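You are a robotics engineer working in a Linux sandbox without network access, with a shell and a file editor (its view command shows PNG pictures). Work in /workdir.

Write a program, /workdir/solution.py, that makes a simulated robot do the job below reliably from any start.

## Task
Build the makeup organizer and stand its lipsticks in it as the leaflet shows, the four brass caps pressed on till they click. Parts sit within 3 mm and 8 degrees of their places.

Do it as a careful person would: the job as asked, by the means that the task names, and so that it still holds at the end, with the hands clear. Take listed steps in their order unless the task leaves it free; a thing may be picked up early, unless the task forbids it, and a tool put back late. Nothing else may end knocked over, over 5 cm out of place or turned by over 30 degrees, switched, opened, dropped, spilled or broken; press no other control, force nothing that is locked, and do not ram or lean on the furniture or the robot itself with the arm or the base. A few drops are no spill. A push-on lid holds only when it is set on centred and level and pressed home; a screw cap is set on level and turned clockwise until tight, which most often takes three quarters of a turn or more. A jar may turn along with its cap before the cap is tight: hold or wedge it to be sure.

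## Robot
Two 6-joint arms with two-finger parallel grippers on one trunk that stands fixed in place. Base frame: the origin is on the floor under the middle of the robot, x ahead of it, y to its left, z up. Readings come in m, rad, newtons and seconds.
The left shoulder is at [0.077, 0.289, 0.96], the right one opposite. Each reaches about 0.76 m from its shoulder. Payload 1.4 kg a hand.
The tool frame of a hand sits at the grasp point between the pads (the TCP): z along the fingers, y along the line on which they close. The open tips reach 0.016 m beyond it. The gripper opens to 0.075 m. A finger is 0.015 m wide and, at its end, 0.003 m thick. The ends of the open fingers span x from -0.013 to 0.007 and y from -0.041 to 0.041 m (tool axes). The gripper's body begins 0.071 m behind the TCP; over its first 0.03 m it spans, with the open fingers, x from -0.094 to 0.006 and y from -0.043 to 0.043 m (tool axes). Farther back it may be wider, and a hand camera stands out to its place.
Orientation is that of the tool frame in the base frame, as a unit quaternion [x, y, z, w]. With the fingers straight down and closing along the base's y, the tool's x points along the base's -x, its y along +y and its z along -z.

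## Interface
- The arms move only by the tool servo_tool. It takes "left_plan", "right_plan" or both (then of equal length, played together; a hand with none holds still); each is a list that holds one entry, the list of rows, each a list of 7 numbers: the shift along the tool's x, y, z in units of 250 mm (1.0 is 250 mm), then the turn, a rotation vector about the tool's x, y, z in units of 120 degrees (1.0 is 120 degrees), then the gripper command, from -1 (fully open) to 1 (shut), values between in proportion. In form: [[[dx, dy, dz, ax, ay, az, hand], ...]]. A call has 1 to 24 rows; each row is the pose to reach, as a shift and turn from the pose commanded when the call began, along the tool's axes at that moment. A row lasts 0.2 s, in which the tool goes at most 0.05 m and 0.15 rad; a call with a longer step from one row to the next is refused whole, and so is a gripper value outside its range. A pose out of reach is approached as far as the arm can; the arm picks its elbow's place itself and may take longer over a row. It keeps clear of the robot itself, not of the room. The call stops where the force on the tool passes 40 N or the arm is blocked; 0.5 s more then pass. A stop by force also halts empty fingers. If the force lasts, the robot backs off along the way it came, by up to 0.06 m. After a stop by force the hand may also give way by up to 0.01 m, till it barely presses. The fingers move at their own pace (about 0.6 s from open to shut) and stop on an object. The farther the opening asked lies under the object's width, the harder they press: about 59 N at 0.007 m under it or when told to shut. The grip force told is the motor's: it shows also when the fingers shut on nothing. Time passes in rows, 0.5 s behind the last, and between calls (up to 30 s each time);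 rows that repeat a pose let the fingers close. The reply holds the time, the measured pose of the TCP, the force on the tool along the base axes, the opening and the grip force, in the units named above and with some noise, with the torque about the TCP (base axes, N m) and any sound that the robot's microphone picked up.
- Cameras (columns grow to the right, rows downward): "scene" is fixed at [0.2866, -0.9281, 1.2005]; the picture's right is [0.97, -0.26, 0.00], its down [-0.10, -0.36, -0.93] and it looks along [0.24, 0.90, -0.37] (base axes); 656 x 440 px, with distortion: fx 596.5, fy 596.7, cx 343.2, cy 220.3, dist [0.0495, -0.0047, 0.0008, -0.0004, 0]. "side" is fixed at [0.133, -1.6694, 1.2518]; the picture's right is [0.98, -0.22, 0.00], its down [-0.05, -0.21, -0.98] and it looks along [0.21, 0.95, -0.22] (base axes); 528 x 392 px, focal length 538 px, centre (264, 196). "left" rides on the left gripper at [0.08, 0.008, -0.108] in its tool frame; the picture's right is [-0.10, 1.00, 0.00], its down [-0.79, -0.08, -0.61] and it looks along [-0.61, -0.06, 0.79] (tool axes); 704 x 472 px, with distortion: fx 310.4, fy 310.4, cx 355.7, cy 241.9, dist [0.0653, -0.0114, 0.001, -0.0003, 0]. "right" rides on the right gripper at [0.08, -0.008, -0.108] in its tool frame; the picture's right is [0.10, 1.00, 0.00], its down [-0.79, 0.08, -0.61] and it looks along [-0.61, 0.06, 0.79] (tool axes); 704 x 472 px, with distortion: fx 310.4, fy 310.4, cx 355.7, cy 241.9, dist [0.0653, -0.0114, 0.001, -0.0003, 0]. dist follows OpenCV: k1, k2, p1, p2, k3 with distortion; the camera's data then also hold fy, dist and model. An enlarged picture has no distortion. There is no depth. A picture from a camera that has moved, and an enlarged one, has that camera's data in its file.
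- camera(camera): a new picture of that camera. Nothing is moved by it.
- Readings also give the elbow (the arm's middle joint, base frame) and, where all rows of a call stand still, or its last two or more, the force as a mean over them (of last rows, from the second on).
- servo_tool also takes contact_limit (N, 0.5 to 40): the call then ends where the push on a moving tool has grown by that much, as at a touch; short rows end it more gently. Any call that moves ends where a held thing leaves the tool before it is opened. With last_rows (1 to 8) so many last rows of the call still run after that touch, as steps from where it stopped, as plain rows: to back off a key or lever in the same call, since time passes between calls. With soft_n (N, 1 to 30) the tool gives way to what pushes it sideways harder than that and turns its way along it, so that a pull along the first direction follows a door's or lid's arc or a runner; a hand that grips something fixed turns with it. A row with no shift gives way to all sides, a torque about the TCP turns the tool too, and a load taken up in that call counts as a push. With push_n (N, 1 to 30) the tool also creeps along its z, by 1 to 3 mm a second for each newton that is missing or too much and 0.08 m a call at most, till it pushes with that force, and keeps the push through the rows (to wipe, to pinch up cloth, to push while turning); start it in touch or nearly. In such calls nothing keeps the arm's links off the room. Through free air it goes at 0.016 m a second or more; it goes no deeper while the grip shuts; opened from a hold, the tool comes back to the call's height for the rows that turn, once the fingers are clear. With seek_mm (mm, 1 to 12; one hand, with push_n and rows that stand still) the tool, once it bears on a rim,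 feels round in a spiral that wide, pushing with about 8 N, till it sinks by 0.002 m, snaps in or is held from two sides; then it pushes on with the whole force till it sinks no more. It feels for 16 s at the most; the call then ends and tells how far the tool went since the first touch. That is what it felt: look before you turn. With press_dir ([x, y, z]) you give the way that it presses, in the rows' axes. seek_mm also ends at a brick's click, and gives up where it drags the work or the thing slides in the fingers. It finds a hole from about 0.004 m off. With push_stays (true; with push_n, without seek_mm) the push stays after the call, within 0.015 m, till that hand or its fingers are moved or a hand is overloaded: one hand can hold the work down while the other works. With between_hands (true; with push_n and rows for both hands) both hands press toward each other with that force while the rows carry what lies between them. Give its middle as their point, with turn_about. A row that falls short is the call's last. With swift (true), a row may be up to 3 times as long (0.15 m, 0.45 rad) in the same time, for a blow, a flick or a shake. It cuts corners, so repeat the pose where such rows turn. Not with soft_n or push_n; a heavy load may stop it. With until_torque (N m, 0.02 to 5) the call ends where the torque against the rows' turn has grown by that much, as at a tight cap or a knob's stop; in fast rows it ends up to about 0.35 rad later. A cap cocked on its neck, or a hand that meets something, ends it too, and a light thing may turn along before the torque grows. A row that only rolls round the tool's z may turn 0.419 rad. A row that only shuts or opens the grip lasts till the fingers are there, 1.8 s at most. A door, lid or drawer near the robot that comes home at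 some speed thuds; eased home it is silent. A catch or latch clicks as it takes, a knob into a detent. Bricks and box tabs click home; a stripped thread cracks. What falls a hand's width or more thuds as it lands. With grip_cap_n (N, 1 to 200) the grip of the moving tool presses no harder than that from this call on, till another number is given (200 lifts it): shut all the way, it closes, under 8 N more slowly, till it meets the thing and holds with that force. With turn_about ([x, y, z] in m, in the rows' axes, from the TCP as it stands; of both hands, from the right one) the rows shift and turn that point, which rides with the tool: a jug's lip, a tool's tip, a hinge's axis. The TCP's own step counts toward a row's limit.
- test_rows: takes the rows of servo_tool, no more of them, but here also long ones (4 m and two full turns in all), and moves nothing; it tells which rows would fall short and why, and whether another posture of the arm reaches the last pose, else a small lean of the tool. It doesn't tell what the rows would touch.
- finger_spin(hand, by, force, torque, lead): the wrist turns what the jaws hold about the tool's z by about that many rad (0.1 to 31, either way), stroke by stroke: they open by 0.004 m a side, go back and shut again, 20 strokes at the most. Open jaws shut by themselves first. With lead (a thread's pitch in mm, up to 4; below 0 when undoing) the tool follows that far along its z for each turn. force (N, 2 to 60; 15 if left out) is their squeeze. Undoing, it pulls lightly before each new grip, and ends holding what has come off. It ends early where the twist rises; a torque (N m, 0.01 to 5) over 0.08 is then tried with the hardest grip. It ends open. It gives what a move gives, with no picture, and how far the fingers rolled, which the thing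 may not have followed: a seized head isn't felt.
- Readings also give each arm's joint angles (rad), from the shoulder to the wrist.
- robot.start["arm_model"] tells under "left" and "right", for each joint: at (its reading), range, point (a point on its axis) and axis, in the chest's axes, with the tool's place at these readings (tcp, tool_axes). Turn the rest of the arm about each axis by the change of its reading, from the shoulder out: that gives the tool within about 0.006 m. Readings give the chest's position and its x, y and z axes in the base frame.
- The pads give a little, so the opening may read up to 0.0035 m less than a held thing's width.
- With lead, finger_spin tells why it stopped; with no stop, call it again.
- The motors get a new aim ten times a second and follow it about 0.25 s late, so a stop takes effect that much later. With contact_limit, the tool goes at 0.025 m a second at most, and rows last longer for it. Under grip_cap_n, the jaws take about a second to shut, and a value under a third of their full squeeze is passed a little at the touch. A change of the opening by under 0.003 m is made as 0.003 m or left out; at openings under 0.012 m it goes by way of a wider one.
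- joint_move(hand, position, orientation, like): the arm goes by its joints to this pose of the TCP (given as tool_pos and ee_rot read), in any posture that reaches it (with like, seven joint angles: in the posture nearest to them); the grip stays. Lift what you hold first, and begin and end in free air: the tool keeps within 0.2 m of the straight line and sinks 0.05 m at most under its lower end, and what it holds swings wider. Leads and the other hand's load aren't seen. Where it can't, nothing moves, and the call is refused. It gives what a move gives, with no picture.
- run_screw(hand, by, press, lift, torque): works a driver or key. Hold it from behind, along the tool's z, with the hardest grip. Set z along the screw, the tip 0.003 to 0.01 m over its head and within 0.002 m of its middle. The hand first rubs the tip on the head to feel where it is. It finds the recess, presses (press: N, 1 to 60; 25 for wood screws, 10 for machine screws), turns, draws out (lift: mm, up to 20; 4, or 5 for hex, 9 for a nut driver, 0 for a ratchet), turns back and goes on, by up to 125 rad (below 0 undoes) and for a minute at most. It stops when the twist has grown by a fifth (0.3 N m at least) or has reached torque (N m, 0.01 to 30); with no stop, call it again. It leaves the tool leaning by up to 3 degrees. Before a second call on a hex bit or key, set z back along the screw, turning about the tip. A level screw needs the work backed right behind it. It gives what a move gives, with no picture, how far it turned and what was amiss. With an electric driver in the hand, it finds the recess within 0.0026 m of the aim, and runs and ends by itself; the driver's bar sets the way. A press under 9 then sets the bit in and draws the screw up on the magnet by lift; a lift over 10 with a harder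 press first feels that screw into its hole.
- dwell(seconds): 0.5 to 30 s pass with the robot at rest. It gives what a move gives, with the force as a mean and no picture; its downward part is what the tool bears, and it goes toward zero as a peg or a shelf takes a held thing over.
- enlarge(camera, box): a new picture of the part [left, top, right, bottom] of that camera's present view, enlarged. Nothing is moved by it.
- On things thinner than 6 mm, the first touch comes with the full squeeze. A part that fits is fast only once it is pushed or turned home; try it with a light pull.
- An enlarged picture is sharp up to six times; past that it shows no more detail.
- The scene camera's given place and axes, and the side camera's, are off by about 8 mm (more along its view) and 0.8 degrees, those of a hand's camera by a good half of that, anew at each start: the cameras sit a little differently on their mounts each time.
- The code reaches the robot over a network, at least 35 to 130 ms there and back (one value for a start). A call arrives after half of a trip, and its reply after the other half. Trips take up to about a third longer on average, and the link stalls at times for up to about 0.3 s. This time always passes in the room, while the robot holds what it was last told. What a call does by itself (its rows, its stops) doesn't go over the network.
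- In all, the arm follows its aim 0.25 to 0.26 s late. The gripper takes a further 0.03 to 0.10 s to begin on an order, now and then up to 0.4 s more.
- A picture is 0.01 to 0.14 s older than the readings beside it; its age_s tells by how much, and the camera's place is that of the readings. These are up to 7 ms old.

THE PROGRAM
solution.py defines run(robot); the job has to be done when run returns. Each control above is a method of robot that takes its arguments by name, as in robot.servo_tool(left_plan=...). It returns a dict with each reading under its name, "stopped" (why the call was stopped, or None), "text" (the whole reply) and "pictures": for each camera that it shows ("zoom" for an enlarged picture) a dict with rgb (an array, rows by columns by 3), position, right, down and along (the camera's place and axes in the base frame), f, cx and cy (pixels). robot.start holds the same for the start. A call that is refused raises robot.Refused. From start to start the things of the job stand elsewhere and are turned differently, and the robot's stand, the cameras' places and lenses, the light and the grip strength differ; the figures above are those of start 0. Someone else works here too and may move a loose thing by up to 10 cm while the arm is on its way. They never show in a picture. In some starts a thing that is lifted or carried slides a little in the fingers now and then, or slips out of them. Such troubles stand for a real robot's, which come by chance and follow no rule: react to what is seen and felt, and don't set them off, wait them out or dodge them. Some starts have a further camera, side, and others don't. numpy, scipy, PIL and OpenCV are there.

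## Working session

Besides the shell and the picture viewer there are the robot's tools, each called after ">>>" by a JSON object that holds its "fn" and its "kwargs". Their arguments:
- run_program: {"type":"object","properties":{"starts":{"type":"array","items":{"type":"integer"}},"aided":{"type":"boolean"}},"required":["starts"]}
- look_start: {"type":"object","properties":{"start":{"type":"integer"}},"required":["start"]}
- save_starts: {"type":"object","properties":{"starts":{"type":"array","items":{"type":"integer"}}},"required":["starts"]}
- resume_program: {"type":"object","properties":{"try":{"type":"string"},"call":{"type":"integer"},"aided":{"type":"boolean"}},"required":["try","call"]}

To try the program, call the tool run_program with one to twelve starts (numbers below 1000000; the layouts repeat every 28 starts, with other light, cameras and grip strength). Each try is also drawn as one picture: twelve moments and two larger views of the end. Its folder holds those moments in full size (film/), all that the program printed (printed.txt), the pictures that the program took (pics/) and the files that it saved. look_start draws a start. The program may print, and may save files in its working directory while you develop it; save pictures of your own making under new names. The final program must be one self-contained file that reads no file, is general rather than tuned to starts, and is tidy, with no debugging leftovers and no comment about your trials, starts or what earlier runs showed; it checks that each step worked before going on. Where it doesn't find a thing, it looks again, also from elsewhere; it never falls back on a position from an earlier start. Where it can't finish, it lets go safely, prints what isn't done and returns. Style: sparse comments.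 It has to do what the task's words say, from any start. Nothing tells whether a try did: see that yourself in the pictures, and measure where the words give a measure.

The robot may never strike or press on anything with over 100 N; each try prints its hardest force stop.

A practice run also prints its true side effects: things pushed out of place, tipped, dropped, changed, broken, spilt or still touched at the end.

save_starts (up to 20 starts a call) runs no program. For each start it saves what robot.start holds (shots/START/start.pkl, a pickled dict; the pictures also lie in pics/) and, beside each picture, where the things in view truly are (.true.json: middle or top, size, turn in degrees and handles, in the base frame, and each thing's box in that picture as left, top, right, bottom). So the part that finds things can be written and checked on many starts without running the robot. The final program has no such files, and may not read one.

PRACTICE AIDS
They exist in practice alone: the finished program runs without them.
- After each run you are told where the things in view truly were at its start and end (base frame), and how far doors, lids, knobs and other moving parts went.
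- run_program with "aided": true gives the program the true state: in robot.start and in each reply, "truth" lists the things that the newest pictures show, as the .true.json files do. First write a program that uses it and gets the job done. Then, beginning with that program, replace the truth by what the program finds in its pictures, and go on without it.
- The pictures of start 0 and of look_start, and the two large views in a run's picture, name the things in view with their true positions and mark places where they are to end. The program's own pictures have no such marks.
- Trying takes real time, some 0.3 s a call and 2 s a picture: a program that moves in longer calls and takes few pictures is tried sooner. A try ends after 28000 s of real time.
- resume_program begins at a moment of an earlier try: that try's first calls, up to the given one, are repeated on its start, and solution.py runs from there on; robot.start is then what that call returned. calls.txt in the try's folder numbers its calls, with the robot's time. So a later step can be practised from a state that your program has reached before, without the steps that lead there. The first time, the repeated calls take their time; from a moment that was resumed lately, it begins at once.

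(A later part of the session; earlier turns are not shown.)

```bash
cd /workdir; cat dev/src/c_vision.py
```

```text
# ---------------------------------------------------------------- pictures

class View:
    """An undistorted picture, with its colours taken relative to the table's."""

    def __init__(self, picture, camera):
        self.camera, self.f, self.c = camera, picture['f'], np.array([picture['cx'], picture['cy']]) - .5
        image = picture['rgb'].astype(np.float32)
        self.h, self.w = image.shape[:2]
        self.valid = np.ones((self.h, self.w), np.uint8)
        if 'dist' in picture:
            given, plain = (np.array([[self.f, 0, self.c[0]], [0, fy, self.c[1]], [0, 0, 1]]) for fy in (picture['fy'], self.f))
            x, y = cv2.initUndistortRectifyMap(given, np.array(picture['dist'], float), None, plain, (self.w, self.h), cv2.CV_32FC1)
            image = cv2.remap(image, x, y, cv2.INTER_CUBIC, borderMode=cv2.BORDER_REPLICATE).clip(0, 255)
            self.valid &= (x > 0) & (y > 0) & (x < self.w - 1) & (y < self.h - 1)
        self.valid = cv2.erode(self.valid, np.ones((7, 7), np.uint8), borderValue=0)
        self.image, self.maps = cv2.GaussianBlur(image, (0, 0), .7), {}

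    def project(self, C):
        return self.f * C[..., :2] / np.maximum(C[..., 2:], MM) + self.c

    def at(self, chart, u):
        """The chart's values at the pixels u; zero outside the picture."""
        x, y = np.moveaxis(np.rint(u).clip(-1, 2000).astype(int), -1, 0)
        inside = (x >= 0) & (y >= 0) & (x < self.w) & (y < self.h)
        values = chart[y * inside, x * inside]
        values[~inside] = 0
        return values

    def ground(self, u, height):
        """Where the rays of the pixels u meet a level plane."""
        T = self.camera.pose()
        rays = np.c_[(u - self.c) / self.f, np.ones(len(u))] @ T[:3, :3].T
        return T[:3, 3] + rays * ((height - T[2, 3]) / np.minimum(rays[:, 2:], -.05))

    def like(self, colour):
        if 'hue' not in self.maps:
            r, g, b = cv2.split(np.log((self.image + 8) / (self.camera.table_colour + 8)).astype(np.float32))
            self.maps['hue'] = r - g, b - g, (r + g + b) / 3
        if colour not in self.maps:
            (r, b, light), (r0, b0, sr, sb, low, high) = self.maps['hue'], COLOURS[colour]
            d = ((r - r0) / sr) ** 2 + ((b - b0) / sb) ** 2 + (np.maximum(np.maximum(low - light, light - high), 0) / .08) ** 2
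            self.maps[colour] = 1 / (1 + (d / 5) ** 3)
            if colour == 'paper':
                ink = (cv2.morphologyEx(light, cv2.MORPH_BLACKHAT, np.ones((9, 9))) > .09) * (cv2.blur(self.maps[colour], (15, 15)) > .3)
                disc = cv2.getStructuringElement(cv2.MORPH_ELLIPSE, (41, 41))
                self.maps[colour] = cv2.blur(cv2.morphologyEx(ink.astype(np.float32), cv2.MORPH_CLOSE, disc), (5, 5))
        return self.maps[colour]

    def response(self, colour, blur):
        """Blurred maps of edge direction (as doubled angle) and of the way out of a colour."""
        if 'edges' not in self.maps:
            gx, gy = (cv2.Sobel(np.log(self.image + 25), cv2.CV_32F, *d) / 8 for d in ((1, 0), (0, 1)))
            xx, xy, yy = (cv2.transform(a * b, np.ones((1, 3))) for a, b in ((gx, gx), (gx, gy), (gy, gy)))
            scale = np.clip((np.sqrt(xx + yy) - .012) / .05, 0, 1) * self.valid / (xx + yy + 1e-9) / 4
            self.maps['edges'] = [(xx - yy) * scale, 2 * xy * scale]
        if (colour, blur) not in self.maps:
            way_out = [cv2.Sobel(self.like(colour), cv2.CV_32F, *d) / -8 for d in ((1, 0), (0, 1))]
            self.maps[colour, blur] = cv2.GaussianBlur(cv2.merge(self.maps['edges'] + way_out), (0, 0), blur)
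        return self.maps[colour, blur]

    def match(self, u, normal, rim, colours, sigma):
        """Offset along the normal and weight of the likeliest edge near each pixel."""
        reach = int(3 * sigma + 2)
        offsets = np.arange(-reach - 2, reach + 3)
        line = (u[:, None] + offsets[:, None] * normal[:, None]).astype(np.float32)
        along = (normal[:, None, ::-1] * [-1.5, 1.5]).astype(np.float32)
        profile = sum(cv2.remap(self.image, line + k * along, None, cv2.INTER_LINEAR, borderMode=cv2.BORDER_REPLICATE)
                      for k in (-1, 0, 1)) / 3
        slope = np.linalg.norm(profile[:, 2:] - profile[:, :-2], axis=2)
        a, b, c = slope[:, :-2], slope[:, 1:-1], slope[:, 2:]
        peak = (b > a) & (b >= c)
        offsets = offsets[2:-2] + peak * .5 * (a - c) / np.minimum(a - 2 * b + c, -1e-6)
        strength = peak * b / (np.linalg.norm(profile[:, 2:-2], axis=2) + 40)
        weight = np.clip((strength - .02) / .06, 0, 1) * (1 + np.minimum(strength, .3)) / 1.2
        for colour in set(colours[rim]):
            own = rim & (colours == colour)
            inside = cv2.remap(self.like(NAMES[colour]), line[own], None, cv2.INTER_LINEAR)
            weight[own] *= .25 + .75 * np.maximum(inside[:, :-4], inside[:, 1:-3])
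        weight *= np.exp(-.5 * (offsets / sigma) ** 2)
        best = np.arange(len(u)), weight.argmax(1)
        return offsets[best], np.minimum(weight[best], 1)

    def cover(self, items, grow):
        """Mask of the pixels that the given shapes take up."""
        mask, back = np.zeros((self.h, self.w), np.uint8), inv(self.camera.pose())
        for shape, T in items:
            for corners in shape.solids():
                C = apply(back @ T, corners)
                if C[:, 2].min() > .01:
                    cv2.fillConvexPoly(mask, cv2.convexHull(self.project(C).astype(np.int32)), 1)
        return cv2.dilate(mask, np.ones((2 * grow + 1,) * 2, np.uint8))


# ---------------------------------------------------------------- the estimate of where everything is

class Frame:
    """A pose relative to a parent frame, with six error terms in the filter."""

    def __init__(self, belief, parent=None, T=I4, sigma=0.):
        self.belief, self.parent, self.index, self.joint = belief, parent, len(belief.T), I4
        self.dims = slice(6 * self.index, 6 * self.index + 6)
        belief.T, belief.P = np.concatenate([belief.T, [T]]), np.pad(belief.P, (0, 6))
        self.blur(sigma)

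    @property
    def local(self):
        return self.belief.T[self.index]

    def pose(self):
        return (self.parent.pose() if self.parent else I4) @ self.local @ self.joint

    def jacobian(self):
        """How the error terms move this frame, as a twist in the world."""
        J = self.parent.jacobian() if self.parent else np.zeros((6, len(self.belief.P)))
        J[:, self.dims] = adjoint(self.pose() @ inv(self.joint))
        return J

    def relative(self, other):
        """Pose in another frame (None: the world) and its Jacobian, as a twist in this frame."""
        T = self.pose()
        J = self.jacobian() - (other.jacobian() if other else 0)
        return (inv(other.pose()) if other else I4) @ T, adjoint(inv(T)) @ J

    def blur(self, sigma, axes=I4):
        """Adds doubt: mm and degrees along the given axes of this frame."""
        A = adjoint(axes) * (np.broadcast_to(sigma, 6) * np.repeat([MM, DEG], 3))
        self.belief.P[self.dims, self.dims] += A @ A.T

    def put(self, parent, T, sigma, axes=I4):
        """Forgets the past: the frame is at T in the parent."""
        self.parent, self.belief.T[self.index] = parent, T
        self.belief.P[self.dims] = self.belief.P[:, self.dims] = 0
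        self.blur(sigma, axes)

    def shift(self, T):
        """Moves the frame by T in its own axes."""
        A, P = adjoint(inv(T)), self.belief.P
        P[self.dims] = A @ P[self.dims]
        P[:, self.dims] = P[:, self.dims] @ A.T
        self.belief.T[self.index] = self.local @ T

    def attach(self, parent):
        """Changes the parent and keeps what is known of the pose."""
        T, J = self.relative(parent)
        P = self.belief.P
        P[self.dims] = J @ P
        P[:, self.dims] = P @ J.T
        self.parent, self.belief.T[self.index] = parent, T

    def spread(self, other, axes=I4):
        """Standard deviations (mm, degrees) of the pose relative to another frame."""
        J = adjoint(inv(axes)) @ self.relative(other)[1]
        return np.sqrt(np.diag(J @ self.belief.P @ J.T)) / np.repeat([MM, DEG], 3)


class Belief:
    def __init__(self):
        self.T, self.P = np.zeros((0, 4, 4)), np.zeros((0, 0))

    def save(self):
        return self.T.copy(), self.P.copy()

    def restore(self, saved):
        self.T, self.P = saved[0].copy(), saved[1].copy()

    def observe(self, H, error, sigma):
        PH = self.P @ H.T
        gain = PH @ np.linalg.inv(H @ PH + np.diag(np.square(sigma)))
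        self.T = self.T @ step((gain @ error).reshape(-1, 6))
        self.P -= gain @ PH.T
        self.P = (self.P + self.P.T) / 2


class Fit:
    """Fits the edges of some bodies to a picture and updates the belief if they match."""

    def __init__(self, view, bodies, blockers):
        self.view, self.bodies, self.blockers, self.belief = view, bodies, blockers, view.camera.belief
        self.quality, self.evidence, self.count = 0., 0., 0

    def sample(self):
        view, rows = self.view, []
        eye, back = view.camera.pose()[:3, 3], inv(view.camera.pose())
        others, balls = self.blockers()
        for k, body in enumerate(self.bodies):
            T = body.pose()
            E = body.shape.outline(apply(inv(T), eye))
            C = apply(back @ T, E[:, :3])
            u = view.project(C)
            keep = (C[:, 2] > .02) & (view.at(view.valid, u) > 0) & (np.linalg.norm(np.cross(unit(C), E[:, 3:6] @ (back @ T)[:3, :3].T), axis=1) > .25)
            cell = np.round(u[keep] / 4) @ [1, 1e3] + E[keep, 9] * 1e6
            E = E[keep][np.sort(np.unique(cell, return_index=True)[1])]
            E = E[thin(len(E), 700)]
            E = E[~body.shape.hides(apply(inv(T), eye), E[:, :3])]
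            E = E[~hidden(eye, apply(T, E[:, :3]), [o for o in others if o[0] is not body], balls)]
            rows.append(np.c_[E, np.full(len(E), k)])
        E = np.vstack(rows)
        self.E, self.owner, self.colours = E, E[:, 11].astype(int), E[:, 10].astype(int)
        self.rim, self.count = E[:, 6:9].any(1), len(E)
        self.edge = np.unique(E[:, 9] + 1000 * E[:, 11], return_inverse=True)[1]

    def linearise(self):
        """Pixels and normals of the samples, and how the bodies' twists move the pixels."""
        view, E = self.view, self.E
        X, H = zip(*(body.relative(view.camera) for body in self.bodies))
        X = np.array(X)[self.owner]
        R = X[:, :3, :3]
        C = np.einsum('nij,nj->ni', R, E[:, :3]) + X[:, :3, 3]
        D = (R[:, :2] - C[:, :2, None] / C[:, 2:, None] * R[:, 2:]) * (view.f / C[:, 2:, None])
        normal = unit(np.einsum('nij,nj->ni', D, E[:, 3:6]))[:, ::-1] * [1, -1]
        normal[np.einsum('nij,nj,ni->n', D, E[:, 6:9], normal) < 0] *= -1
        full = np.zeros((len(E), 2, len(self.bodies), 6))
        full[np.arange(len(E)), :, self.owner] = np.concatenate([D, np.cross(E[:, None, :3], D)], 2)
        self.u, self.normal, self.depth = view.project(C), normal, C[:, 2]
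        return full.reshape(len(E), 2, -1), np.vstack(H)

    def search(self, reach):
        """Draws poses from the belief, keeps the best and narrows in; gives the error terms of the winner."""
        D, H = self.linearise()
        value, vector = np.linalg.eigh(H @ self.belief.P @ H.T)
        value, vector = value[value > 1e-11], vector[:, value > 1e-11]
        pick = thin(self.count, 160)
        D, u, n = D[pick] @ (vector * np.sqrt(value)), self.u[pick], self.normal[pick]
        _, pixels, axes = np.linalg.svd(np.einsum('nik,ni->nk', D, n) / np.sqrt(len(u)), full_matrices=False)
        if pixels[0] < 1.2:
            return np.zeros(len(H.T))
        axes, pixels = axes[:8] * np.minimum(1, reach / (pixels[:8, None] + 1e-9)), np.minimum(pixels[:8], reach)
        D = D @ axes.T
        signs = np.c_[n[:, 0] ** 2 - n[:, 1] ** 2, 2 * n[:, 0] * n[:, 1], n * self.rim[pick, None]].astype(np.float32)
        best, width = np.zeros((1, len(pixels))), np.full(len(pixels), 1.3)
        for blur in [b for b in (12, 6, 3) if b < pixels[0] / 2] + [1.5]:
            Z = np.vstack([best, best[np.arange(900) % len(best)] + RANDOM.normal(size=(900, len(pixels))) * width])
            at = u + np.tensordot(Z, D, (1, 2))
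            score = 0
            for colour in set(self.colours[pick]):
                own = self.colours[pick] == colour
                score = score + np.einsum('hnk,nk->h', self.view.at(self.view.response(NAMES[colour], blur), at[:, own]), signs[own])
            score = score * 2.5 * blur / len(u) - .004 * (Z ** 2).sum(1)
            best, width = Z[np.argsort(-score)[:10]], np.minimum(.7, .8 * blur / (pixels + 1e-9))
        return self.belief.P @ H.T @ (vector / np.sqrt(value)) @ (best[0] @ axes)

    def run(self, least=.45, reach=60):
        """True if the bodies were found, False if not, None if too little of them can show."""
        belief = self.belief
        start = belief.T
        self.sample()
        if self.count < 14:
            return None
        delta = self.search(reach)
        for k, sigma in enumerate((3, 2.5, 2, 1.5, 1.2, 1, 1)):
            belief.T = start @ step(delta.reshape(-1, 6))
            if k in (0, 3):
                self.sample()
                if self.count < 14:
                    belief.T = start
                    return None
            D, H = self.linearise()
            scale = self.view.f * MM / self.depth
            offset, weight = self.view.match(self.u, self.normal, self.rim, self.colours, sigma * max(1, np.median(scale) / 5))
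            # The samples of one edge share the error of the model.
            shared = np.bincount(self.edge, weight)[self.edge] / 2 * (.25 ** 2 + (.1 * scale) ** 2)
            J = np.einsum('nik,ni->nk', D, self.normal)
            JW = J.T * (weight / (shared + .5 ** 2))
            A, PH = JW @ J, belief.P @ H.T
            gain = PH @ np.linalg.inv(np.eye(len(A)) + A @ H @ PH)
            delta = gain @ (JW @ offset + A @ H @ delta)
        sums = [np.bincount(self.owner, x, len(self.bodies)) for x in (weight * (.3 + self.rim), .3 + self.rim)]
        self.quality, self.qualities, self.amounts = sums[0].sum() / sums[1].sum(), sums[0] / (sums[1] + 1e-9), sums[1]
        self.evidence = (weight - .35).sum()
        if self.quality < least:
            belief.T = start
            return False
        belief.T = start @ step(delta.reshape(-1, 6))
        belief.P = belief.P - gain @ A @ PH.T
        belief.P = (belief.P + belief.P.T) / 2
        return True


def hidden(eye, X, others, balls):
    """Which points lie behind the other things (owner, shape, pose, margin) or the arms' balls."""
    rays, lengths = unit(X - eye), np.linalg.norm(X - eye, axis=1)

    def passes(centres, radii):
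        along = rays @ (centres - eye).T
        return (((centres - eye) ** 2).sum(1) - along ** 2 < radii ** 2) & (along > 0) & (along - radii < lengths[:, None])

    hit = passes(balls[np.linalg.norm(balls - eye, axis=1) > BALL.radius], BALL.radius).any(1)
    near = passes(np.reshape([apply(T, s.centre) for _, s, T, _ in others], (-1, 3)), np.array([s.radius + m for _, s, _, m in others]))
    for (_, shape, T, margin), maybe in zip(others, near.T):
        maybe = maybe & ~hit
        if maybe.any():
            hit[maybe] = shape.hides(apply(inv(T), eye), apply(inv(T), X[maybe]), margin)
    return hit
```

```bash
cd /workdir; cat dev/src/d_arm.py
```

```text
# ---------------------------------------------------------------- the arms

LOW = np.array([-2.583, -1.536, .035, -1.536, .035, -2.059])
HIGH = np.array([3.019, 2.059, 3.054, 1.536, 3.107, 2.059])
ZERO = np.array([0, 0, 90, 90, 90, 0]) * DEG
UPPER_ARM, FOREARM, FOREARM_BEND = .264, np.hypot(.245, .06), np.arctan2(.06, .245)
STIFFNESS = np.array([80, 80, 80, 10, 10, 10])
FRICTION = np.array([6, 13.8, 8.8, 5.4, 7, 6]) * MM
BACKLASH = np.array([2.1, .6, 0, 0, .7, .6]) * MM
FINGERS_DOWN = np.diag([-1., 1, -1, 1])
OPEN = .075
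LOOSE = (8, 8, 0, 0, 0, 8), I4


def tool_pose(p, yaw, tilt):
    """Fingers down, then tilted toward the direction yaw (degrees)."""
    return pose(p) @ spin(np.multiply(yaw, DEG)) @ turn(np.multiply.outer(tilt, -EY * DEG)) @ FINGERS_DOWN


def between(A, B, shares):
    d = twist(inv(A) @ B)
    return A @ pose(np.outer(shares, d[:3])) @ turn(np.outer(shares, d[3:]))


def hand(T, gap):
    return [(FINGERS[k], T @ pose(np.multiply.outer(gap * k / 2, EY))) for k in (1, -1)] + [(PALM, T)]


def picture_pose(picture):
    u, _, vt = np.linalg.svd(np.column_stack([picture[k] for k in ('right', 'down', 'along')]))
    return pose(picture['position'], u @ vt)


class Camera(Frame):
    def __init__(self, belief, parent, T, sigma, name, picture):
        super().__init__(belief, parent, T, sigma)
        self.name, self.plain, self.samples, self.table_colour = name, View(picture, self), [], np.array([95., 115, 140])


class Body(Frame):
    def __init__(self, belief, name, shape, parent=None, T=I4):
        super().__init__(belief, parent, T)
        self.name, self.shape, self.known = name, shape, False
        self.sense, self.credit, self.play = 0, 0, LOOSE


class Arm:
    """Kinematics with the estimated errors, and moves that allow for the joints' friction and softness."""

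    def __init__(self, scene, name):
        self.scene, self.name, self.side = scene, name, 1 if name == 'left' else -1
        belief, start, s = scene.belief, scene.robot.start, self.side
        self.axes = np.array([[0, 0, -s], EY, EY, EY, [s, 0, 0], [0, 0, s]], float)
        self.nominal = np.array([mm(60, 300 * s, 960), mm(20, 0, 0), mm(0, 0, 264), mm(245, 0, 60), mm(0, 0, -74), I4,
                                 mm(-44, 0, -166.3) @ FINGERS_DOWN])
        self.shoulder, self.links = self.nominal[0, :3, 3], []
        for T, axis, shift, lean, offset in zip(self.nominal, [*self.axes, EZ], ((12, 8, 5), 3, 4, 4, 3, 3, 4),
                                                (.8, .3, .4, .4, .4, .4, .4), (.8, .8, .8, 2.4, 2.4, 2.4, 0)):
            self.links.append(Frame(belief, self.links[-1] if self.links else None, T,
                                    np.r_[np.broadcast_to(shift, 3), np.hypot(lean, offset * axis)]))
        self.tool = self.links[-1]
        model = start['arm_model'][name]
        chest = pose(start['chest position'], np.transpose(start['chest axes']))
        mount = inv(chest @ pose(model['tcp'], np.transpose(model['tool_axes']))) @ picture_pose(start['pictures'][name])
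        self.mount = pose(mount[:3, 3], Rotation.from_matrix(mount[:3, :3]).as_matrix())
        self.camera = Camera(belief, self.tool, self.mount, [3.5, 3.5, 7, .5, .5, .5], name, start['pictures'][name])
        self.fingers, self.aligned = Body(belief, 'fingers', FINGER_EDGES, self.tool), 0
        self.fingers.blur([.4, .4, .4, 1, 1, 1])
        self.reading, self.slack, self.way, self.bias = None, np.zeros(6), np.zeros(6), np.zeros(6)
        self.command, self.lost, self.squeeze, self.opening = None, True, 200, OPEN
        self.held, self.weight, self.sag = None, 0., np.zeros(6)
        self.read(start)

    def chain(self, q, links=None):
        """Poses after each joint, and of the tool."""
        links = [link.local for link in self.links] if links is None else links
        joints, poses = turn((q - ZERO)[..., None] * self.axes), [I4]
        for j in range(6):
            poses.append(poses[-1] @ links[j] @ joints[..., j, :, :])
        return poses[1:] + [poses[-1] @ links[6]]

    def ideal_ik(self, T):
        x, z = T[..., :3, 0], T[..., :3, 2]
        wrist = T[..., :3, 3] - .1663 * z - .044 * x - self.shoulder
        bearing = np.arctan2(wrist[..., 1], wrist[..., 0])
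        out = unit(wrist * [1, 1, 0])
        across = out[..., [1, 0, 2]] * [-1, 1, 1]
        pitch = np.arctan2((z * out).sum(-1), -z[..., 2])
        u = (wrist * out).sum(-1) - .02 - .074 * np.sin(pitch)
        v = wrist[..., 2] + .074 * np.cos(pitch)
        span = np.hypot(u, v)
        d = span.clip(.05, UPPER_ARM + FOREARM - MM)
        q2 = np.arctan2(u, v) - np.arccos((d * d + UPPER_ARM ** 2 - FOREARM ** 2) / (2 * d * UPPER_ARM))
        q3 = np.arccos((d * d - UPPER_ARM ** 2 - FOREARM ** 2) / (2 * UPPER_ARM * FOREARM)) + FOREARM_BEND
        n = out * np.cos(pitch)[..., None] + EZ * np.sin(pitch)[..., None]
        roll = np.arctan2((np.cross(n, x) * z).sum(-1), -(n * x).sum(-1))
        swing = np.arcsin((z * across).sum(-1).clip(-1, 1))
        q = np.stack([-self.side * bearing, q2, q3, np.pi - pitch - q2 - q3, np.pi / 2 + self.side * swing,
                      self.side * roll], -1)
        limits = np.minimum(q - LOW, HIGH - q) - [0, .05, .05, .05, .3, .05]
        return q, np.minimum(limits.min(-1), np.minimum(6 * (.509 - span), 3 * (span - .19)))

    def solve(self, T, rounds=4):
        """Joint angles that truly bring the tool to T, and the room left to the limits (negative: out of reach)."""
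        q, room = self.ideal_ik(self.nominal[0] @ inv(self.links[0].local) @ T)
        for _ in range(rounds):
            q, room = self.ideal_ik(self.chain(q, self.nominal)[6] @ inv(self.chain(q)[6]) @ T)
        return q, room

    def motion(self, q, point, links=None):
        """How each joint moves a point of the tool and turns the tool: (..., 6 joints, 6)."""
        P = self.chain(q, links)
        axes = np.stack([T[..., :3, :3] @ axis for T, axis in zip(P, self.axes)], -2)
        levers = np.stack([apply(P[6], point) - T[..., :3, 3] for T in P[:6]], -2)
        return np.concatenate([np.cross(axes, levers), axes], -1)

    def read(self, reply):
        """Merges the fine reading of the position with the coarse ones of the angles."""
        q = np.array(reply[self.name + '_joint angles'])[[0, 1, 3, 4, 5, 6]]
        T, trust = self.chain(q, self.nominal)[6], np.repeat([12, 1], 3)
        turned = Rotation.from_quat(reply[self.name + '_ee_rot']) * Rotation.from_matrix(T[:3, :3].T)
        error = np.r_[reply[self.name + '_tool_pos'] - T[:3, 3], turned.as_rotvec()] * trust
        J = self.motion(q, np.zeros(3), self.nominal) * trust
        self.note(q + np.linalg.solve(J @ J.T + np.eye(6), J @ error))
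        self.gap = reply[self.name + '_finger_gap']

    def note(self, reading):
        change = reading - (reading if self.reading is None else self.reading)
        self.slack = np.clip(self.slack + change, -BACKLASH, BACKLASH)
        self.reading, self.q = reading, reading - self.slack
        for link, axis, angle, moved in zip(self.links, self.axes, self.q - ZERO, abs(change)):
            link.joint = turn(axis * angle)
            link.blur(np.r_[0, 0, 0, axis * np.sqrt(.07 ** 2 * moved + .03 ** 2 * min(moved / .01, 1))])
        self.tool.blur(np.repeat([.8, .1], 3) * np.sqrt(np.linalg.norm(change)))

    def balls(self, q):
        """Centres of the balls that enclose the arm."""
        P = self.chain(q)
        p = [T[..., :3, 3] for T in P]
        bend = apply(P[2], np.array([.06, 0, .06]))
        return np.array([p[1] + (p[2] - p[1]) * s for s in np.linspace(.2, 1, 5)]
                        + [bend + (p[3] - bend) * s for s in np.linspace(0, 1, 5)]
                        + [p[4], apply(P[3], np.array([.055, 0, -.074])), apply(P[6], np.array([-.044, 0, -.125]))])

    def solids(self, q, gap, load=None):
        T = self.chain(q)[6]
        return hand(T, gap) + [(BALL, pose(c)) for c in self.balls(q)] + ([(load.shape, T @ load.local)] if load else [])

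    def give(self, q, force, point):
        """How far the joints yield when the tool exerts a force at one of its points."""
        return self.motion(q, point)[..., :3] @ force / STIFFNESS

    def send(self, commands, **options):
        poses, last = [], self.chain(self.command, self.nominal)[6]
        for T in self.chain(commands, self.nominal)[6]:
            d = twist(inv(last) @ T)
            n = int(max(np.linalg.norm(d[:3]) / .049, np.linalg.norm(d[3:]) / .147)) + 1
            poses.extend(between(last, T, np.arange(1, n + 1) / n))
            last = T
        last, self.command = self.chain(self.command, self.nominal)[6], commands[-1]
        for k in range(0, len(poses), 24):
            rows = twist(inv(last) @ np.array(poses[k:k + 24])) / np.repeat([.25, 120 * DEG], 3)
            rows = np.c_[rows, np.full(len(rows), 1 - 2 * self.opening / OPEN)]
            reply = self.scene.call('servo_tool', **{self.name + '_plan': [rows.round(7).tolist()]}, **options)
            last = poses[k:k + 24][-1]
            if reply['stopped']:
                self.command, self.lost, self.sag = self.reading, True, np.zeros(6)
                raise Stopped(f'the {self.name} arm was stopped: {reply["stopped"]}')
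        return reply

    def take_command(self):
        """After a stop the commanded pose is unknown; this sets it anew."""
        T = self.chain(self.reading + self.sag, self.nominal)[6]
        try:
            self.scene.call('joint_move', hand=self.name, position=T[:3, 3].tolist(),
                            orientation=Rotation.from_matrix(T[:3, :3]).as_quat().tolist())
            self.lost = False
        except self.scene.robot.Refused:
            pass
        self.command, self.bias = self.ideal_ik(T)[0], np.zeros(6)

    def play(self, path, push=None, point=np.zeros(3), rest=2, free=True):
        """Runs through the joint angles, one set a row. In free air the lag that is left is learnt."""
        path = np.array(path)
        sag = np.zeros_like(path)
        if self.held:
            sag += self.give(path, EZ * self.weight, apply(self.held.local, self.held.shape.centre))
        if push is not None:
            sag += self.give(path, push, point)
        share = np.minimum(np.arange(1, len(path) + 1) / min(len(path), 6), 1)[:, None]
        sag += (1 - share) * (self.sag - sag[0])
        q, lag, travel, commands = self.q, self.command - self.q - self.sag, np.zeros(6), []
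        for target, yielded in zip(path, sag):
            moves = abs(target - q) > .4 * MM
            way = np.where(moves, np.sign(target - q), self.way)
            travel = travel * (way == self.way) + abs(target - q) * moves
            self.way, q = way, np.where(moves, target, q)
            lag = np.where(moves, self.bias + way * FRICTION, lag)
            commands.append(q + lag + yielded)
        before, self.sag = self.q, sag[-1]
        reply = self.send(np.array(commands + commands[-1:] * rest))
        self.slack = np.where(travel > 10 * MM, self.way * BACKLASH, self.slack)
        self.q = self.reading - self.slack
        if free:
            seen = self.command - self.q - self.sag - self.way * FRICTION
            moved = (travel > 10 * MM) | ((self.q - before) * self.way > .7 * MM)
            stuck = ~moved & (travel > 0)
            self.bias = np.where(moved, self.bias + .2 * (seen - self.bias), self.bias + stuck * .5 * self.way * np.minimum(travel, 2 * MM))
        return reply

    def glide(self, via, pace=1., **options):
        """Moves through the given joint angles, slowing toward the end."""
        via = np.array([self.q, *via])
        fine = np.vstack([np.linspace(a, b, 8, endpoint=False) for a, b in zip(via, via[1:])] + [via[-1:]])
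        T = self.chain(fine)[6]
        d = twist(inv(T[:-1]) @ T[1:])
        rows = np.r_[0, np.cumsum(np.maximum(np.linalg.norm(d[:, :3], axis=1) / .04, np.linalg.norm(d[:, 3:], axis=1) / .125))]
        share = np.linspace(0, 1, int(rows[-1] / pace * 1.15) + 3)[1:]
        share = np.interp(share, [0, .75, 1], [0, .85, 1])
        return self.play(np.column_stack([np.interp(share * rows[-1], rows, x) for x in fine.T]), **options)

    def line(self, *targets, pace=.4, **options):
        """Moves the tool straight through the targets."""
        corners = [self.tool.pose(), *targets]
        q, room = self.solve(np.concatenate([between(a, b, np.arange(1, 7) / 6) for a, b in zip(corners, corners[1:])]))
        if room.min() < -.035:
            raise Trouble(f'out of the {self.name} arm\'s reach')
        return self.glide(q, pace, **options)

    def settle(self, T, point, tolerance, tries=3):
        """Nudges the tool till a point of it is within the tolerance of where the pose T has it."""
        for k in range(tries + 1):
            now = self.tool.pose()
            miss = np.linalg.norm(np.r_[apply(now, point) - apply(T, point), twist(inv(now) @ T)[3:] * .03])
            if miss < tolerance or k == tries:
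                return miss
            self.play([self.solve(T)[0]])

    def relax(self):
        """Takes the push off whatever the tool touches."""
        start, self.way, self.sag = self.command, np.zeros(6), np.zeros(6)
        self.send(start + np.minimum(np.arange(1, 5) / 3, 1)[:, None] * (self.q + self.bias - start))

    def grip(self, opening, squeeze=None):
        self.opening = float(np.clip(opening, 0, OPEN))
        options = {} if squeeze in (None, self.squeeze) else {'grip_cap_n': squeeze}
        self.squeeze = squeeze or self.squeeze
        return self.send(self.command[None], **options)
```

```bash
cd /workdir; cat dev/src/e_scene.py
```

```text
# ---------------------------------------------------------------- the table and what is on it

ON_TABLE = np.array([1, 1, 0, 0, 0, 1])
IN_SLOT = (.4, 1, .2, .3, 1, .4)
LEANING = turn(EX * -30 * DEG)
HALF_TURNS = {BASE: spin(np.pi), DECK: spin(np.pi), DRAWER: mm(0, 15.2, 0) @ spin(np.pi)}
KNOB = np.array([[0, -58, 23], [4, -58, 23], [-4, -58, 23], [0, -58, 27]]) * MM
CELL = 5 * MM
GRID = np.stack(np.meshgrid(np.arange(.1, 1.05, CELL), np.arange(-1, 1, CELL), TABLE), -1)[:, :, 0]


def cells(P):
    return np.rint((P[..., :2] - GRID[0, 0, :2]) / CELL).clip(0, np.array(GRID.shape[1::-1]) - 1).astype(np.int32)


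class Scene:
    def __init__(self, robot):
        self.robot, self.belief, self.arms, self.bodies = robot, Belief(), [], []
        self.arms = [Arm(self, name) for name in ('left', 'right')]
        self.fixed = [Camera(self.belief, None, picture_pose(picture), [10, 10, 18, .9, .9, .9], name, picture)
                      for name, picture in robot.start['pictures'].items() if name in ('scene', 'side')]
        self.base, self.deck = self.add('base', BASE), self.add('deck', DECK)
        self.drawers = [self.add('drawer', DRAWER) for _ in range(2)]
        self.leaflet = self.add('leaflet', LEAFLET)
        self.racks = [self.add('wall rack', WALL_RACK), self.add('mirror rack', MIRROR_RACK)]
        self.walls = [self.add('wall', WALL, self.racks[0], x) for x in (0, 45, 90)]
        self.shorts = [self.add('short divider', SHORT, self.racks[0], x) for x in (130, 170)]
        self.long, self.mirror = self.add('long divider', LONG, self.racks[1], 0), self.add('mirror', MIRROR, self.racks[1], 40)
        self.cup = self.add('cup', CUP)
        self.lipsticks = [self.add(shape.colour + ' lipstick', shape) for shape in LIPSTICKS]
        self.caps = [self.add('cap', CAP) for _ in range(4)]
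        self.bare, self.glimpses, self.sounds = np.zeros(GRID.shape[:2], np.uint8), [], ''

    def add(self, name, shape, rack=None, x=0):
        body = Body(self.belief, name, shape)
        if rack:
            across = spin(-90 * DEG * (shape.high[0] > shape.high[1]))
            body.put(rack, mm(x, 0, 5) @ across, IN_SLOT, inv(across) @ mm(0, 0, 5))
            body.play = (1, 3, .3, .5, 5, 1), inv(across)
        self.bodies.append(body)
        return body

    def family(self, body):
        return [body] + [b for child in self.bodies if child.parent is body for b in self.family(child)]

    def call(self, name, **arguments):
        reply = getattr(self.robot, name)(**arguments)
        self.sounds += str(reply.get('heard', ''))
        if 'left_tool_pos' in reply:
            for arm in self.arms:
                arm.read(reply)
        return reply

    def shoot(self, camera, points=None):
        """A picture; enlarged about the points, if any."""
        if points is None:
            picture = self.call('camera', camera=camera.name)['pictures'][camera.name]
        else:
            plain = camera.plain
            u, size = plain.project(apply(inv(camera.pose()), points)), np.array([plain.w, plain.h])
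            half = size / 2 * np.clip(((np.ptp(u, axis=0) + 30) / size).max(), .3 if camera.parent else .18, 1)
            middle = ((u.max(0) + u.min(0)) / 2).clip(half, size - half)
            box = np.r_[middle - half, middle + half].round().astype(int).tolist()
            picture = self.call('enlarge', camera=camera.name, box=box)['pictures']['zoom']
        for arm in self.arms:
            if arm.camera is camera:
                arm.note(arm.ideal_ik(picture_pose(picture) @ inv(arm.mount))[0])
        view = View(picture, camera)
        if len(camera.samples) < 4 and points is None:
            grid = np.stack(np.meshgrid(np.linspace(.36, .74, 30), np.linspace(-.5, .6, 60), TABLE), -1).reshape(-1, 3)
            grid = grid[~hidden(camera.pose()[:3, 3], grid, *self.blockers())]
            rgb = view.at(view.image * view.valid[..., None], view.project(apply(inv(camera.pose()), grid)))
            camera.samples.append(rgb[rgb.min(1) > 10])
            rgb = np.vstack(camera.samples)
            if len(rgb) > 30:
                blue = rgb[:, 2] / rgb[:, 0]
                camera.table_colour = np.median(rgb[blue > .93 * np.percentile(blue, 75)], axis=0)
        return view

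    def blockers(self):
        others = [(b, b.shape, b.pose(), .7 * MM) for b in self.bodies if b.known] + [(None, PEDESTAL, I4, 5 * MM)]
        for arm in self.arms:
            others += [(arm.fingers, shape, T, MM) for shape, T in hand(arm.tool.pose(), arm.gap)]
        return others, np.vstack([arm.balls(arm.q) for arm in self.arms])

    def open_pixels(self, view):
        """Mask of the pixels that nothing known accounts for."""
        others, balls = self.blockers()
        eye = view.camera.pose()[:3, 3]
        arms = [(BALL, pose(b)) for b in balls if np.linalg.norm(b - eye) > .2]
        return view.valid > view.cover([(shape, T) for _, shape, T, _ in others] + arms, 4)

    def guesses(self, view, body, free, rest):
        """Poses on the table at which the body and what it carries would fill a patch of their colours."""
        family, back = self.family(body), inv(view.camera.pose())
        places = [rest @ inv(body.pose()) @ b.pose() for b in family]
        inner = [apply(T, b.shape.inner[:12 + 48 // len(family)]) for b, T in zip(family, places)]
        hull = np.vstack([apply(T, b.shape.bulk) for b, T in zip(family, places)])
        hull = hull[ConvexHull(hull).vertices]
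        hull, centre, size = hull[thin(len(hull), 24)], np.vstack(inner).mean(0), np.linalg.norm(np.vstack(inner).std(0))
        likes = [view.like(b.shape.colour) * free for b in family]
        fills = [(like - .8 * view.like('table') - .3) * free for like in likes]
        around = np.max(likes, axis=0) / min(len(family), 2) + (1 - view.like('table')) * free * (.8 if body.shape is CAP else .1)
        turns = rest is not I4 or len(body.shape.boxes) > 0
        count, Z = 6000 // len(family) if turns else 600, np.zeros((0, 3))
        for like, points in zip(likes, inner):
            u = np.argwhere(cv2.blur(like, (3, 3)) > .6)[:, ::-1]
            if len(u):
                yaw = RANDOM.uniform(-np.pi, np.pi, count) * turns
                point = points[RANDOM.integers(len(points), size=count)]
                P = view.ground(u[RANDOM.integers(len(u), size=count)], TABLE + point[:, 2:])
                Z = np.r_[Z, np.c_[(P - np.einsum('nij,nj->ni', spin(yaw)[:, :3, :3], point - centre))[:, :2], yaw]]
        rose = spin(np.arange(16) * 22.5 * DEG)[:, :2, 0]

        def placed(Z):
            return pose(np.c_[Z[:, :2], np.full(len(Z), TABLE)]) @ spin(Z[:, 2]) @ pose(-centre * [1, 1, 0])

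        def best(Z, margin, most):
            Z = Z[(Z[:, 0] > .2) & (Z[:, 0] < .9) & (abs(Z[:, 1]) < .85)]
            T, kept = back @ placed(Z), []
            rim = view.project(apply(T, hull))
            rim = np.take_along_axis(rim, (rim @ rose.T).argmax(1)[..., None], 1)
            rim = np.concatenate([rim + margin * rose, (rim + np.roll(rim, 1, 1)) / 2 + margin * unit(rose + np.roll(rose, 1, 0))], 1)
            values = np.hstack([view.at(fill, view.project(apply(T, points))) for fill, points in zip(fills, inner)])
            score = values.mean(1) / np.maximum((values != 0).mean(1), .6) / .7 - view.at(around, rim).mean(1)
            while len(kept) < most and score.max(initial=0) > .05:
                z = Z[score.argmax()]
                kept.append([*z, score.max()])
                score[(np.linalg.norm(Z[:, :2] - z[:2], axis=1) < size) & (abs(wrap(Z[:, 2] - z[2])) < 40 * DEG)] = -9
            return np.reshape(kept, (-1, 4))

        Z = best(Z, 5, 10)
        for share in (.2, .1, .04):
            noise = RANDOM.normal(size=(120, 1, 3)) * share * [size, size, turns] * (np.arange(120) > 0)[:, None, None]
            Z = best((Z[:, :3] + noise).reshape(-1, 3), 3, 8)
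        return [(z[3], T @ rest) for z, T in zip(Z, placed(Z)) if z[3] > max(.3, .7 * Z[0, 3])]

    def find(self, view, body, rests=(I4,)):
        """Looks for a body anywhere on the table."""
        family = self.family(body)
        before, saved, results = (body.parent, body.known), self.belief.save(), []
        for b in family:
            b.known = False
        free = self.open_pixels(view)
        guesses = [(*guess, rest) for rest in rests for guess in self.guesses(view, body, free, rest)]
        for b in family:
            b.known = True
        for score, T, rest in sorted(guesses, key=lambda g: -g[0])[:4]:
            self.belief.restore(saved)
            body.put(None, T, [100, 100, .2, .1, .1, 60 * bool(len(body.shape.boxes))], inv(rest))
            fit = Fit(view, family, self.blockers)
            found = fit.run(.58, 8) and fit.evidence > min(body.shape.radius * (700 if len(body.shape.boxes) else 400) + 2, 45)
            log('   guess', body.name, round(score, 2), T[:2, 3], round(heading(T) / DEG), found, round(fit.quality, 2), fit.count, round(fit.evidence))
            if found:
                results.append((fit.evidence * score, self.belief.save()))
        self.belief.restore(max(results, key=lambda r: r[0])[1] if results else saved)
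        if results:
            body.sense, body.credit = 0, 1
            self.check_sense(view, body)
        else:
            body.parent = before[0]
            for b in family:
                b.known = before[1]
        return bool(results)

    def check_sense(self, view, body):
        """Weighs a body's pose against the one turned half round, which looks much the same."""
        if body.shape not in HALF_TURNS or body.sense > 60:
            return
        saved, evidence = self.belief.save(), []
        for T in (I4, HALF_TURNS[body.shape]):
            body.shift(T)
            body.blur(ON_TABLE)
            fit = Fit(view, [body], self.blockers)
            fit.run()
            knob = view.project(apply(inv(view.camera.pose()) @ body.pose(), KNOB))
            shows = body.shape is DRAWER and ~body.shape.hides(apply(inv(body.pose()), view.camera.pose()[:3, 3]), KNOB - EY * 4 * MM)
            evidence.append(fit.evidence + 10 * (view.at((view.like('gold') - .4 * view.like('pink') - .4 * view.like('table')) * view.valid, knob) * shows).sum())
            self.belief.restore(saved)
        body.sense += evidence[0] - evidence[1]
        log('   sense', body.name, np.round(evidence), round(body.sense))
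        if body.sense < 0:
            body.shift(HALF_TURNS[body.shape])
            body.blur(ON_TABLE)
            body.sense *= -1

    def refit(self, view, body, doubt):
        saved = self.belief.save()
        body.blur(*doubt)
        if Fit(view, [b for b in self.family(body) if b.known], self.blockers).run(.55):
            return True
        self.belief.restore(saved)
        return False

    def gone(self, view, body):
        """Whether the table shows where the body should be."""
        X = apply(body.pose(), body.shape.inner[:60])
        others, balls = self.blockers()
        X = X[~hidden(view.camera.pose()[:3, 3], X, [o for o in others if o[0] not in self.family(body)], balls)]
        return view.at(view.like('table') * view.valid, view.project(apply(inv(view.camera.pose()), X))).sum() > 14

    def look(self, camera, points=None):
        """Takes a picture and fits what is known to it. Gives the view and the bodies that were confirmed."""
        view = self.shoot(camera, points)
        for arm in self.arms:
            if arm.camera is camera and arm.aligned < 2 and arm.gap > .074:
                arm.aligned += bool(Fit(view, [arm.fingers], lambda: ([], np.zeros((0, 3)))).run(.6))
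                log('  fingers', arm.aligned, twist(inv(arm.mount) @ camera.local) / np.repeat([MM, DEG], 3))
        C = np.array([apply(inv(camera.pose()) @ b.pose(), b.shape.centre) for b in self.bodies])
        shown = [b for b, c, u in zip(self.bodies, C, view.project(C)) if b.known and c[2] > 0 and b is not self.leaflet
                 and (abs(u - [view.w / 2, view.h / 2]) < np.array([view.w, view.h]) / 2 + b.shape.radius / c[2] * view.f).all()]
        saved, fit = self.belief.save(), Fit(view, shown, self.blockers)
        if not shown or not fit.run(0):
            return view, []
        log('  look', camera.name, ' '.join('%s %.2f/%d' % (b.name[:8], q, n) for b, q, n in zip(shown, fit.qualities, fit.amounts) if n))
        seen = [b for b, q, n in zip(shown, fit.qualities, fit.amounts) if q > .5 and n > 6]
        missed = [b for b, q, n in zip(shown, fit.qualities, fit.amounts) if q <= .5 and n > 10]
        if missed:
            self.belief.restore(saved)
            if seen and not Fit(view, seen, self.blockers).run():
                seen = []
        for body in missed:
            if body.known and body.play and self.refit(view, body, body.play):
                seen.append(body)
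                log('   refit', body.name)
            elif body.parent is None and self.gone(view, body):
                body.credit -= 1
                log('   missed', body.name, body.credit)
                if body.credit <= 0:
                    for b in self.family(body):
                        b.known = False
        for body in seen:
            body.credit = min(body.credit + 1, 2)
            self.check_sense(view, body)
        return view, seen

    def scan(self, camera):
        """Looks, and searches the picture for whatever is missing."""
        view = self.look(camera)[0]
        for body in self.bodies:
            if not body.known and body.parent is None and body is not self.leaflet:
                self.find(view, body)
        if not self.leaflet.known:
            self.glimpses.append((view, inv(camera.pose()), self.open_pixels(view) * (view.like('paper') - view.like('table') - .15)))
        if camera.parent:
            self.bare |= view.at(view.like('table') * view.valid, view.project(apply(inv(camera.pose()), GRID))) > .6
        return view

    def find_leaflet(self):
        """The pose at which the leaflet covers its print, and no more, in all pictures so far."""
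        x, z = (a.ravel() for a in np.meshgrid(np.linspace(-.22, .22, 12), np.linspace(-.02, .3, 9)))
        points, inside = apply(LEANING, np.c_[x, 0 * x, z]), (abs(x) < .2) & (z > 0)
        points[:, 2] = points[:, 2].clip(0)
        Z = RANDOM.uniform([.55, -.35, -130 * DEG], [.92, .5, -50 * DEG], (3000, 3))
        for size in (.03, .015, .006, 0):
            T = pose(np.c_[Z[:, :2], np.full(len(Z), TABLE + .005)]) @ spin(Z[:, 2])
            score = sum(view.at(chart, view.project(apply(back @ T, points))) @ (2. * inside - 1)
                        for view, back, chart in self.glimpses)
            best = np.argsort(-score)[:12]
            Z = np.vstack([Z[best], (Z[best] + RANDOM.normal(size=(50, 12, 3)) * size * [1, 1, 4]).reshape(-1, 3)])
        log('leaflet', Z[0], score.max())
        # The outline then settles on the edges between the sheet and whatever is not white.
        Z, points = Z[:1], apply(LEANING, np.c_[x, 0 * x, z].clip([-.2, 0, 0], [.2, 0, .3])[~inside])
        outward = apply(LEANING, np.c_[np.sign(x) * (abs(x) > .2), 0 * x, -1. * (z < 0)][~inside])
        for size in (.03, .02, .01, .005, .003):
            Z = np.vstack([Z, (Z + RANDOM.normal(size=(600 // len(Z), len(Z), 3)) * size * [.5, 1, 3]).reshape(-1, 3)])
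            T = pose(np.c_[Z[:, :2], np.full(len(Z), TABLE + .005)]) @ spin(Z[:, 2])
            score = sum(np.sign(d) * view.at(view.image[..., 0] * (chart != 0), view.project(apply(back @ T, points - outward * d))).sum(1)
                        for view, back, chart in self.glimpses for d in (-.012, -.005, .005, .012))
            Z = Z[np.argsort(-score)[:10]]
        self.leaflet.put(None, T[score.argmax()] @ LEANING, 0)
        self.leaflet.known, self.glimpses = True, []
        log('leaflet', Z[0], score.max())

    def table_mask(self):
        count, labels, sizes, _ = cv2.connectedComponentsWithStats(cv2.morphologyEx(self.bare, cv2.MORPH_OPEN, np.ones((5, 5))))
        mask = np.zeros_like(self.bare)
        if count > 1:
            inside = np.argwhere(labels == 1 + sizes[1:, cv2.CC_STAT_AREA].argmax())[:, ::-1]
            cv2.fillConvexPoly(mask, cv2.convexHull(inside.astype(np.int32)), 1)
        return cv2.erode(mask, np.ones((7, 7))) > 0
```

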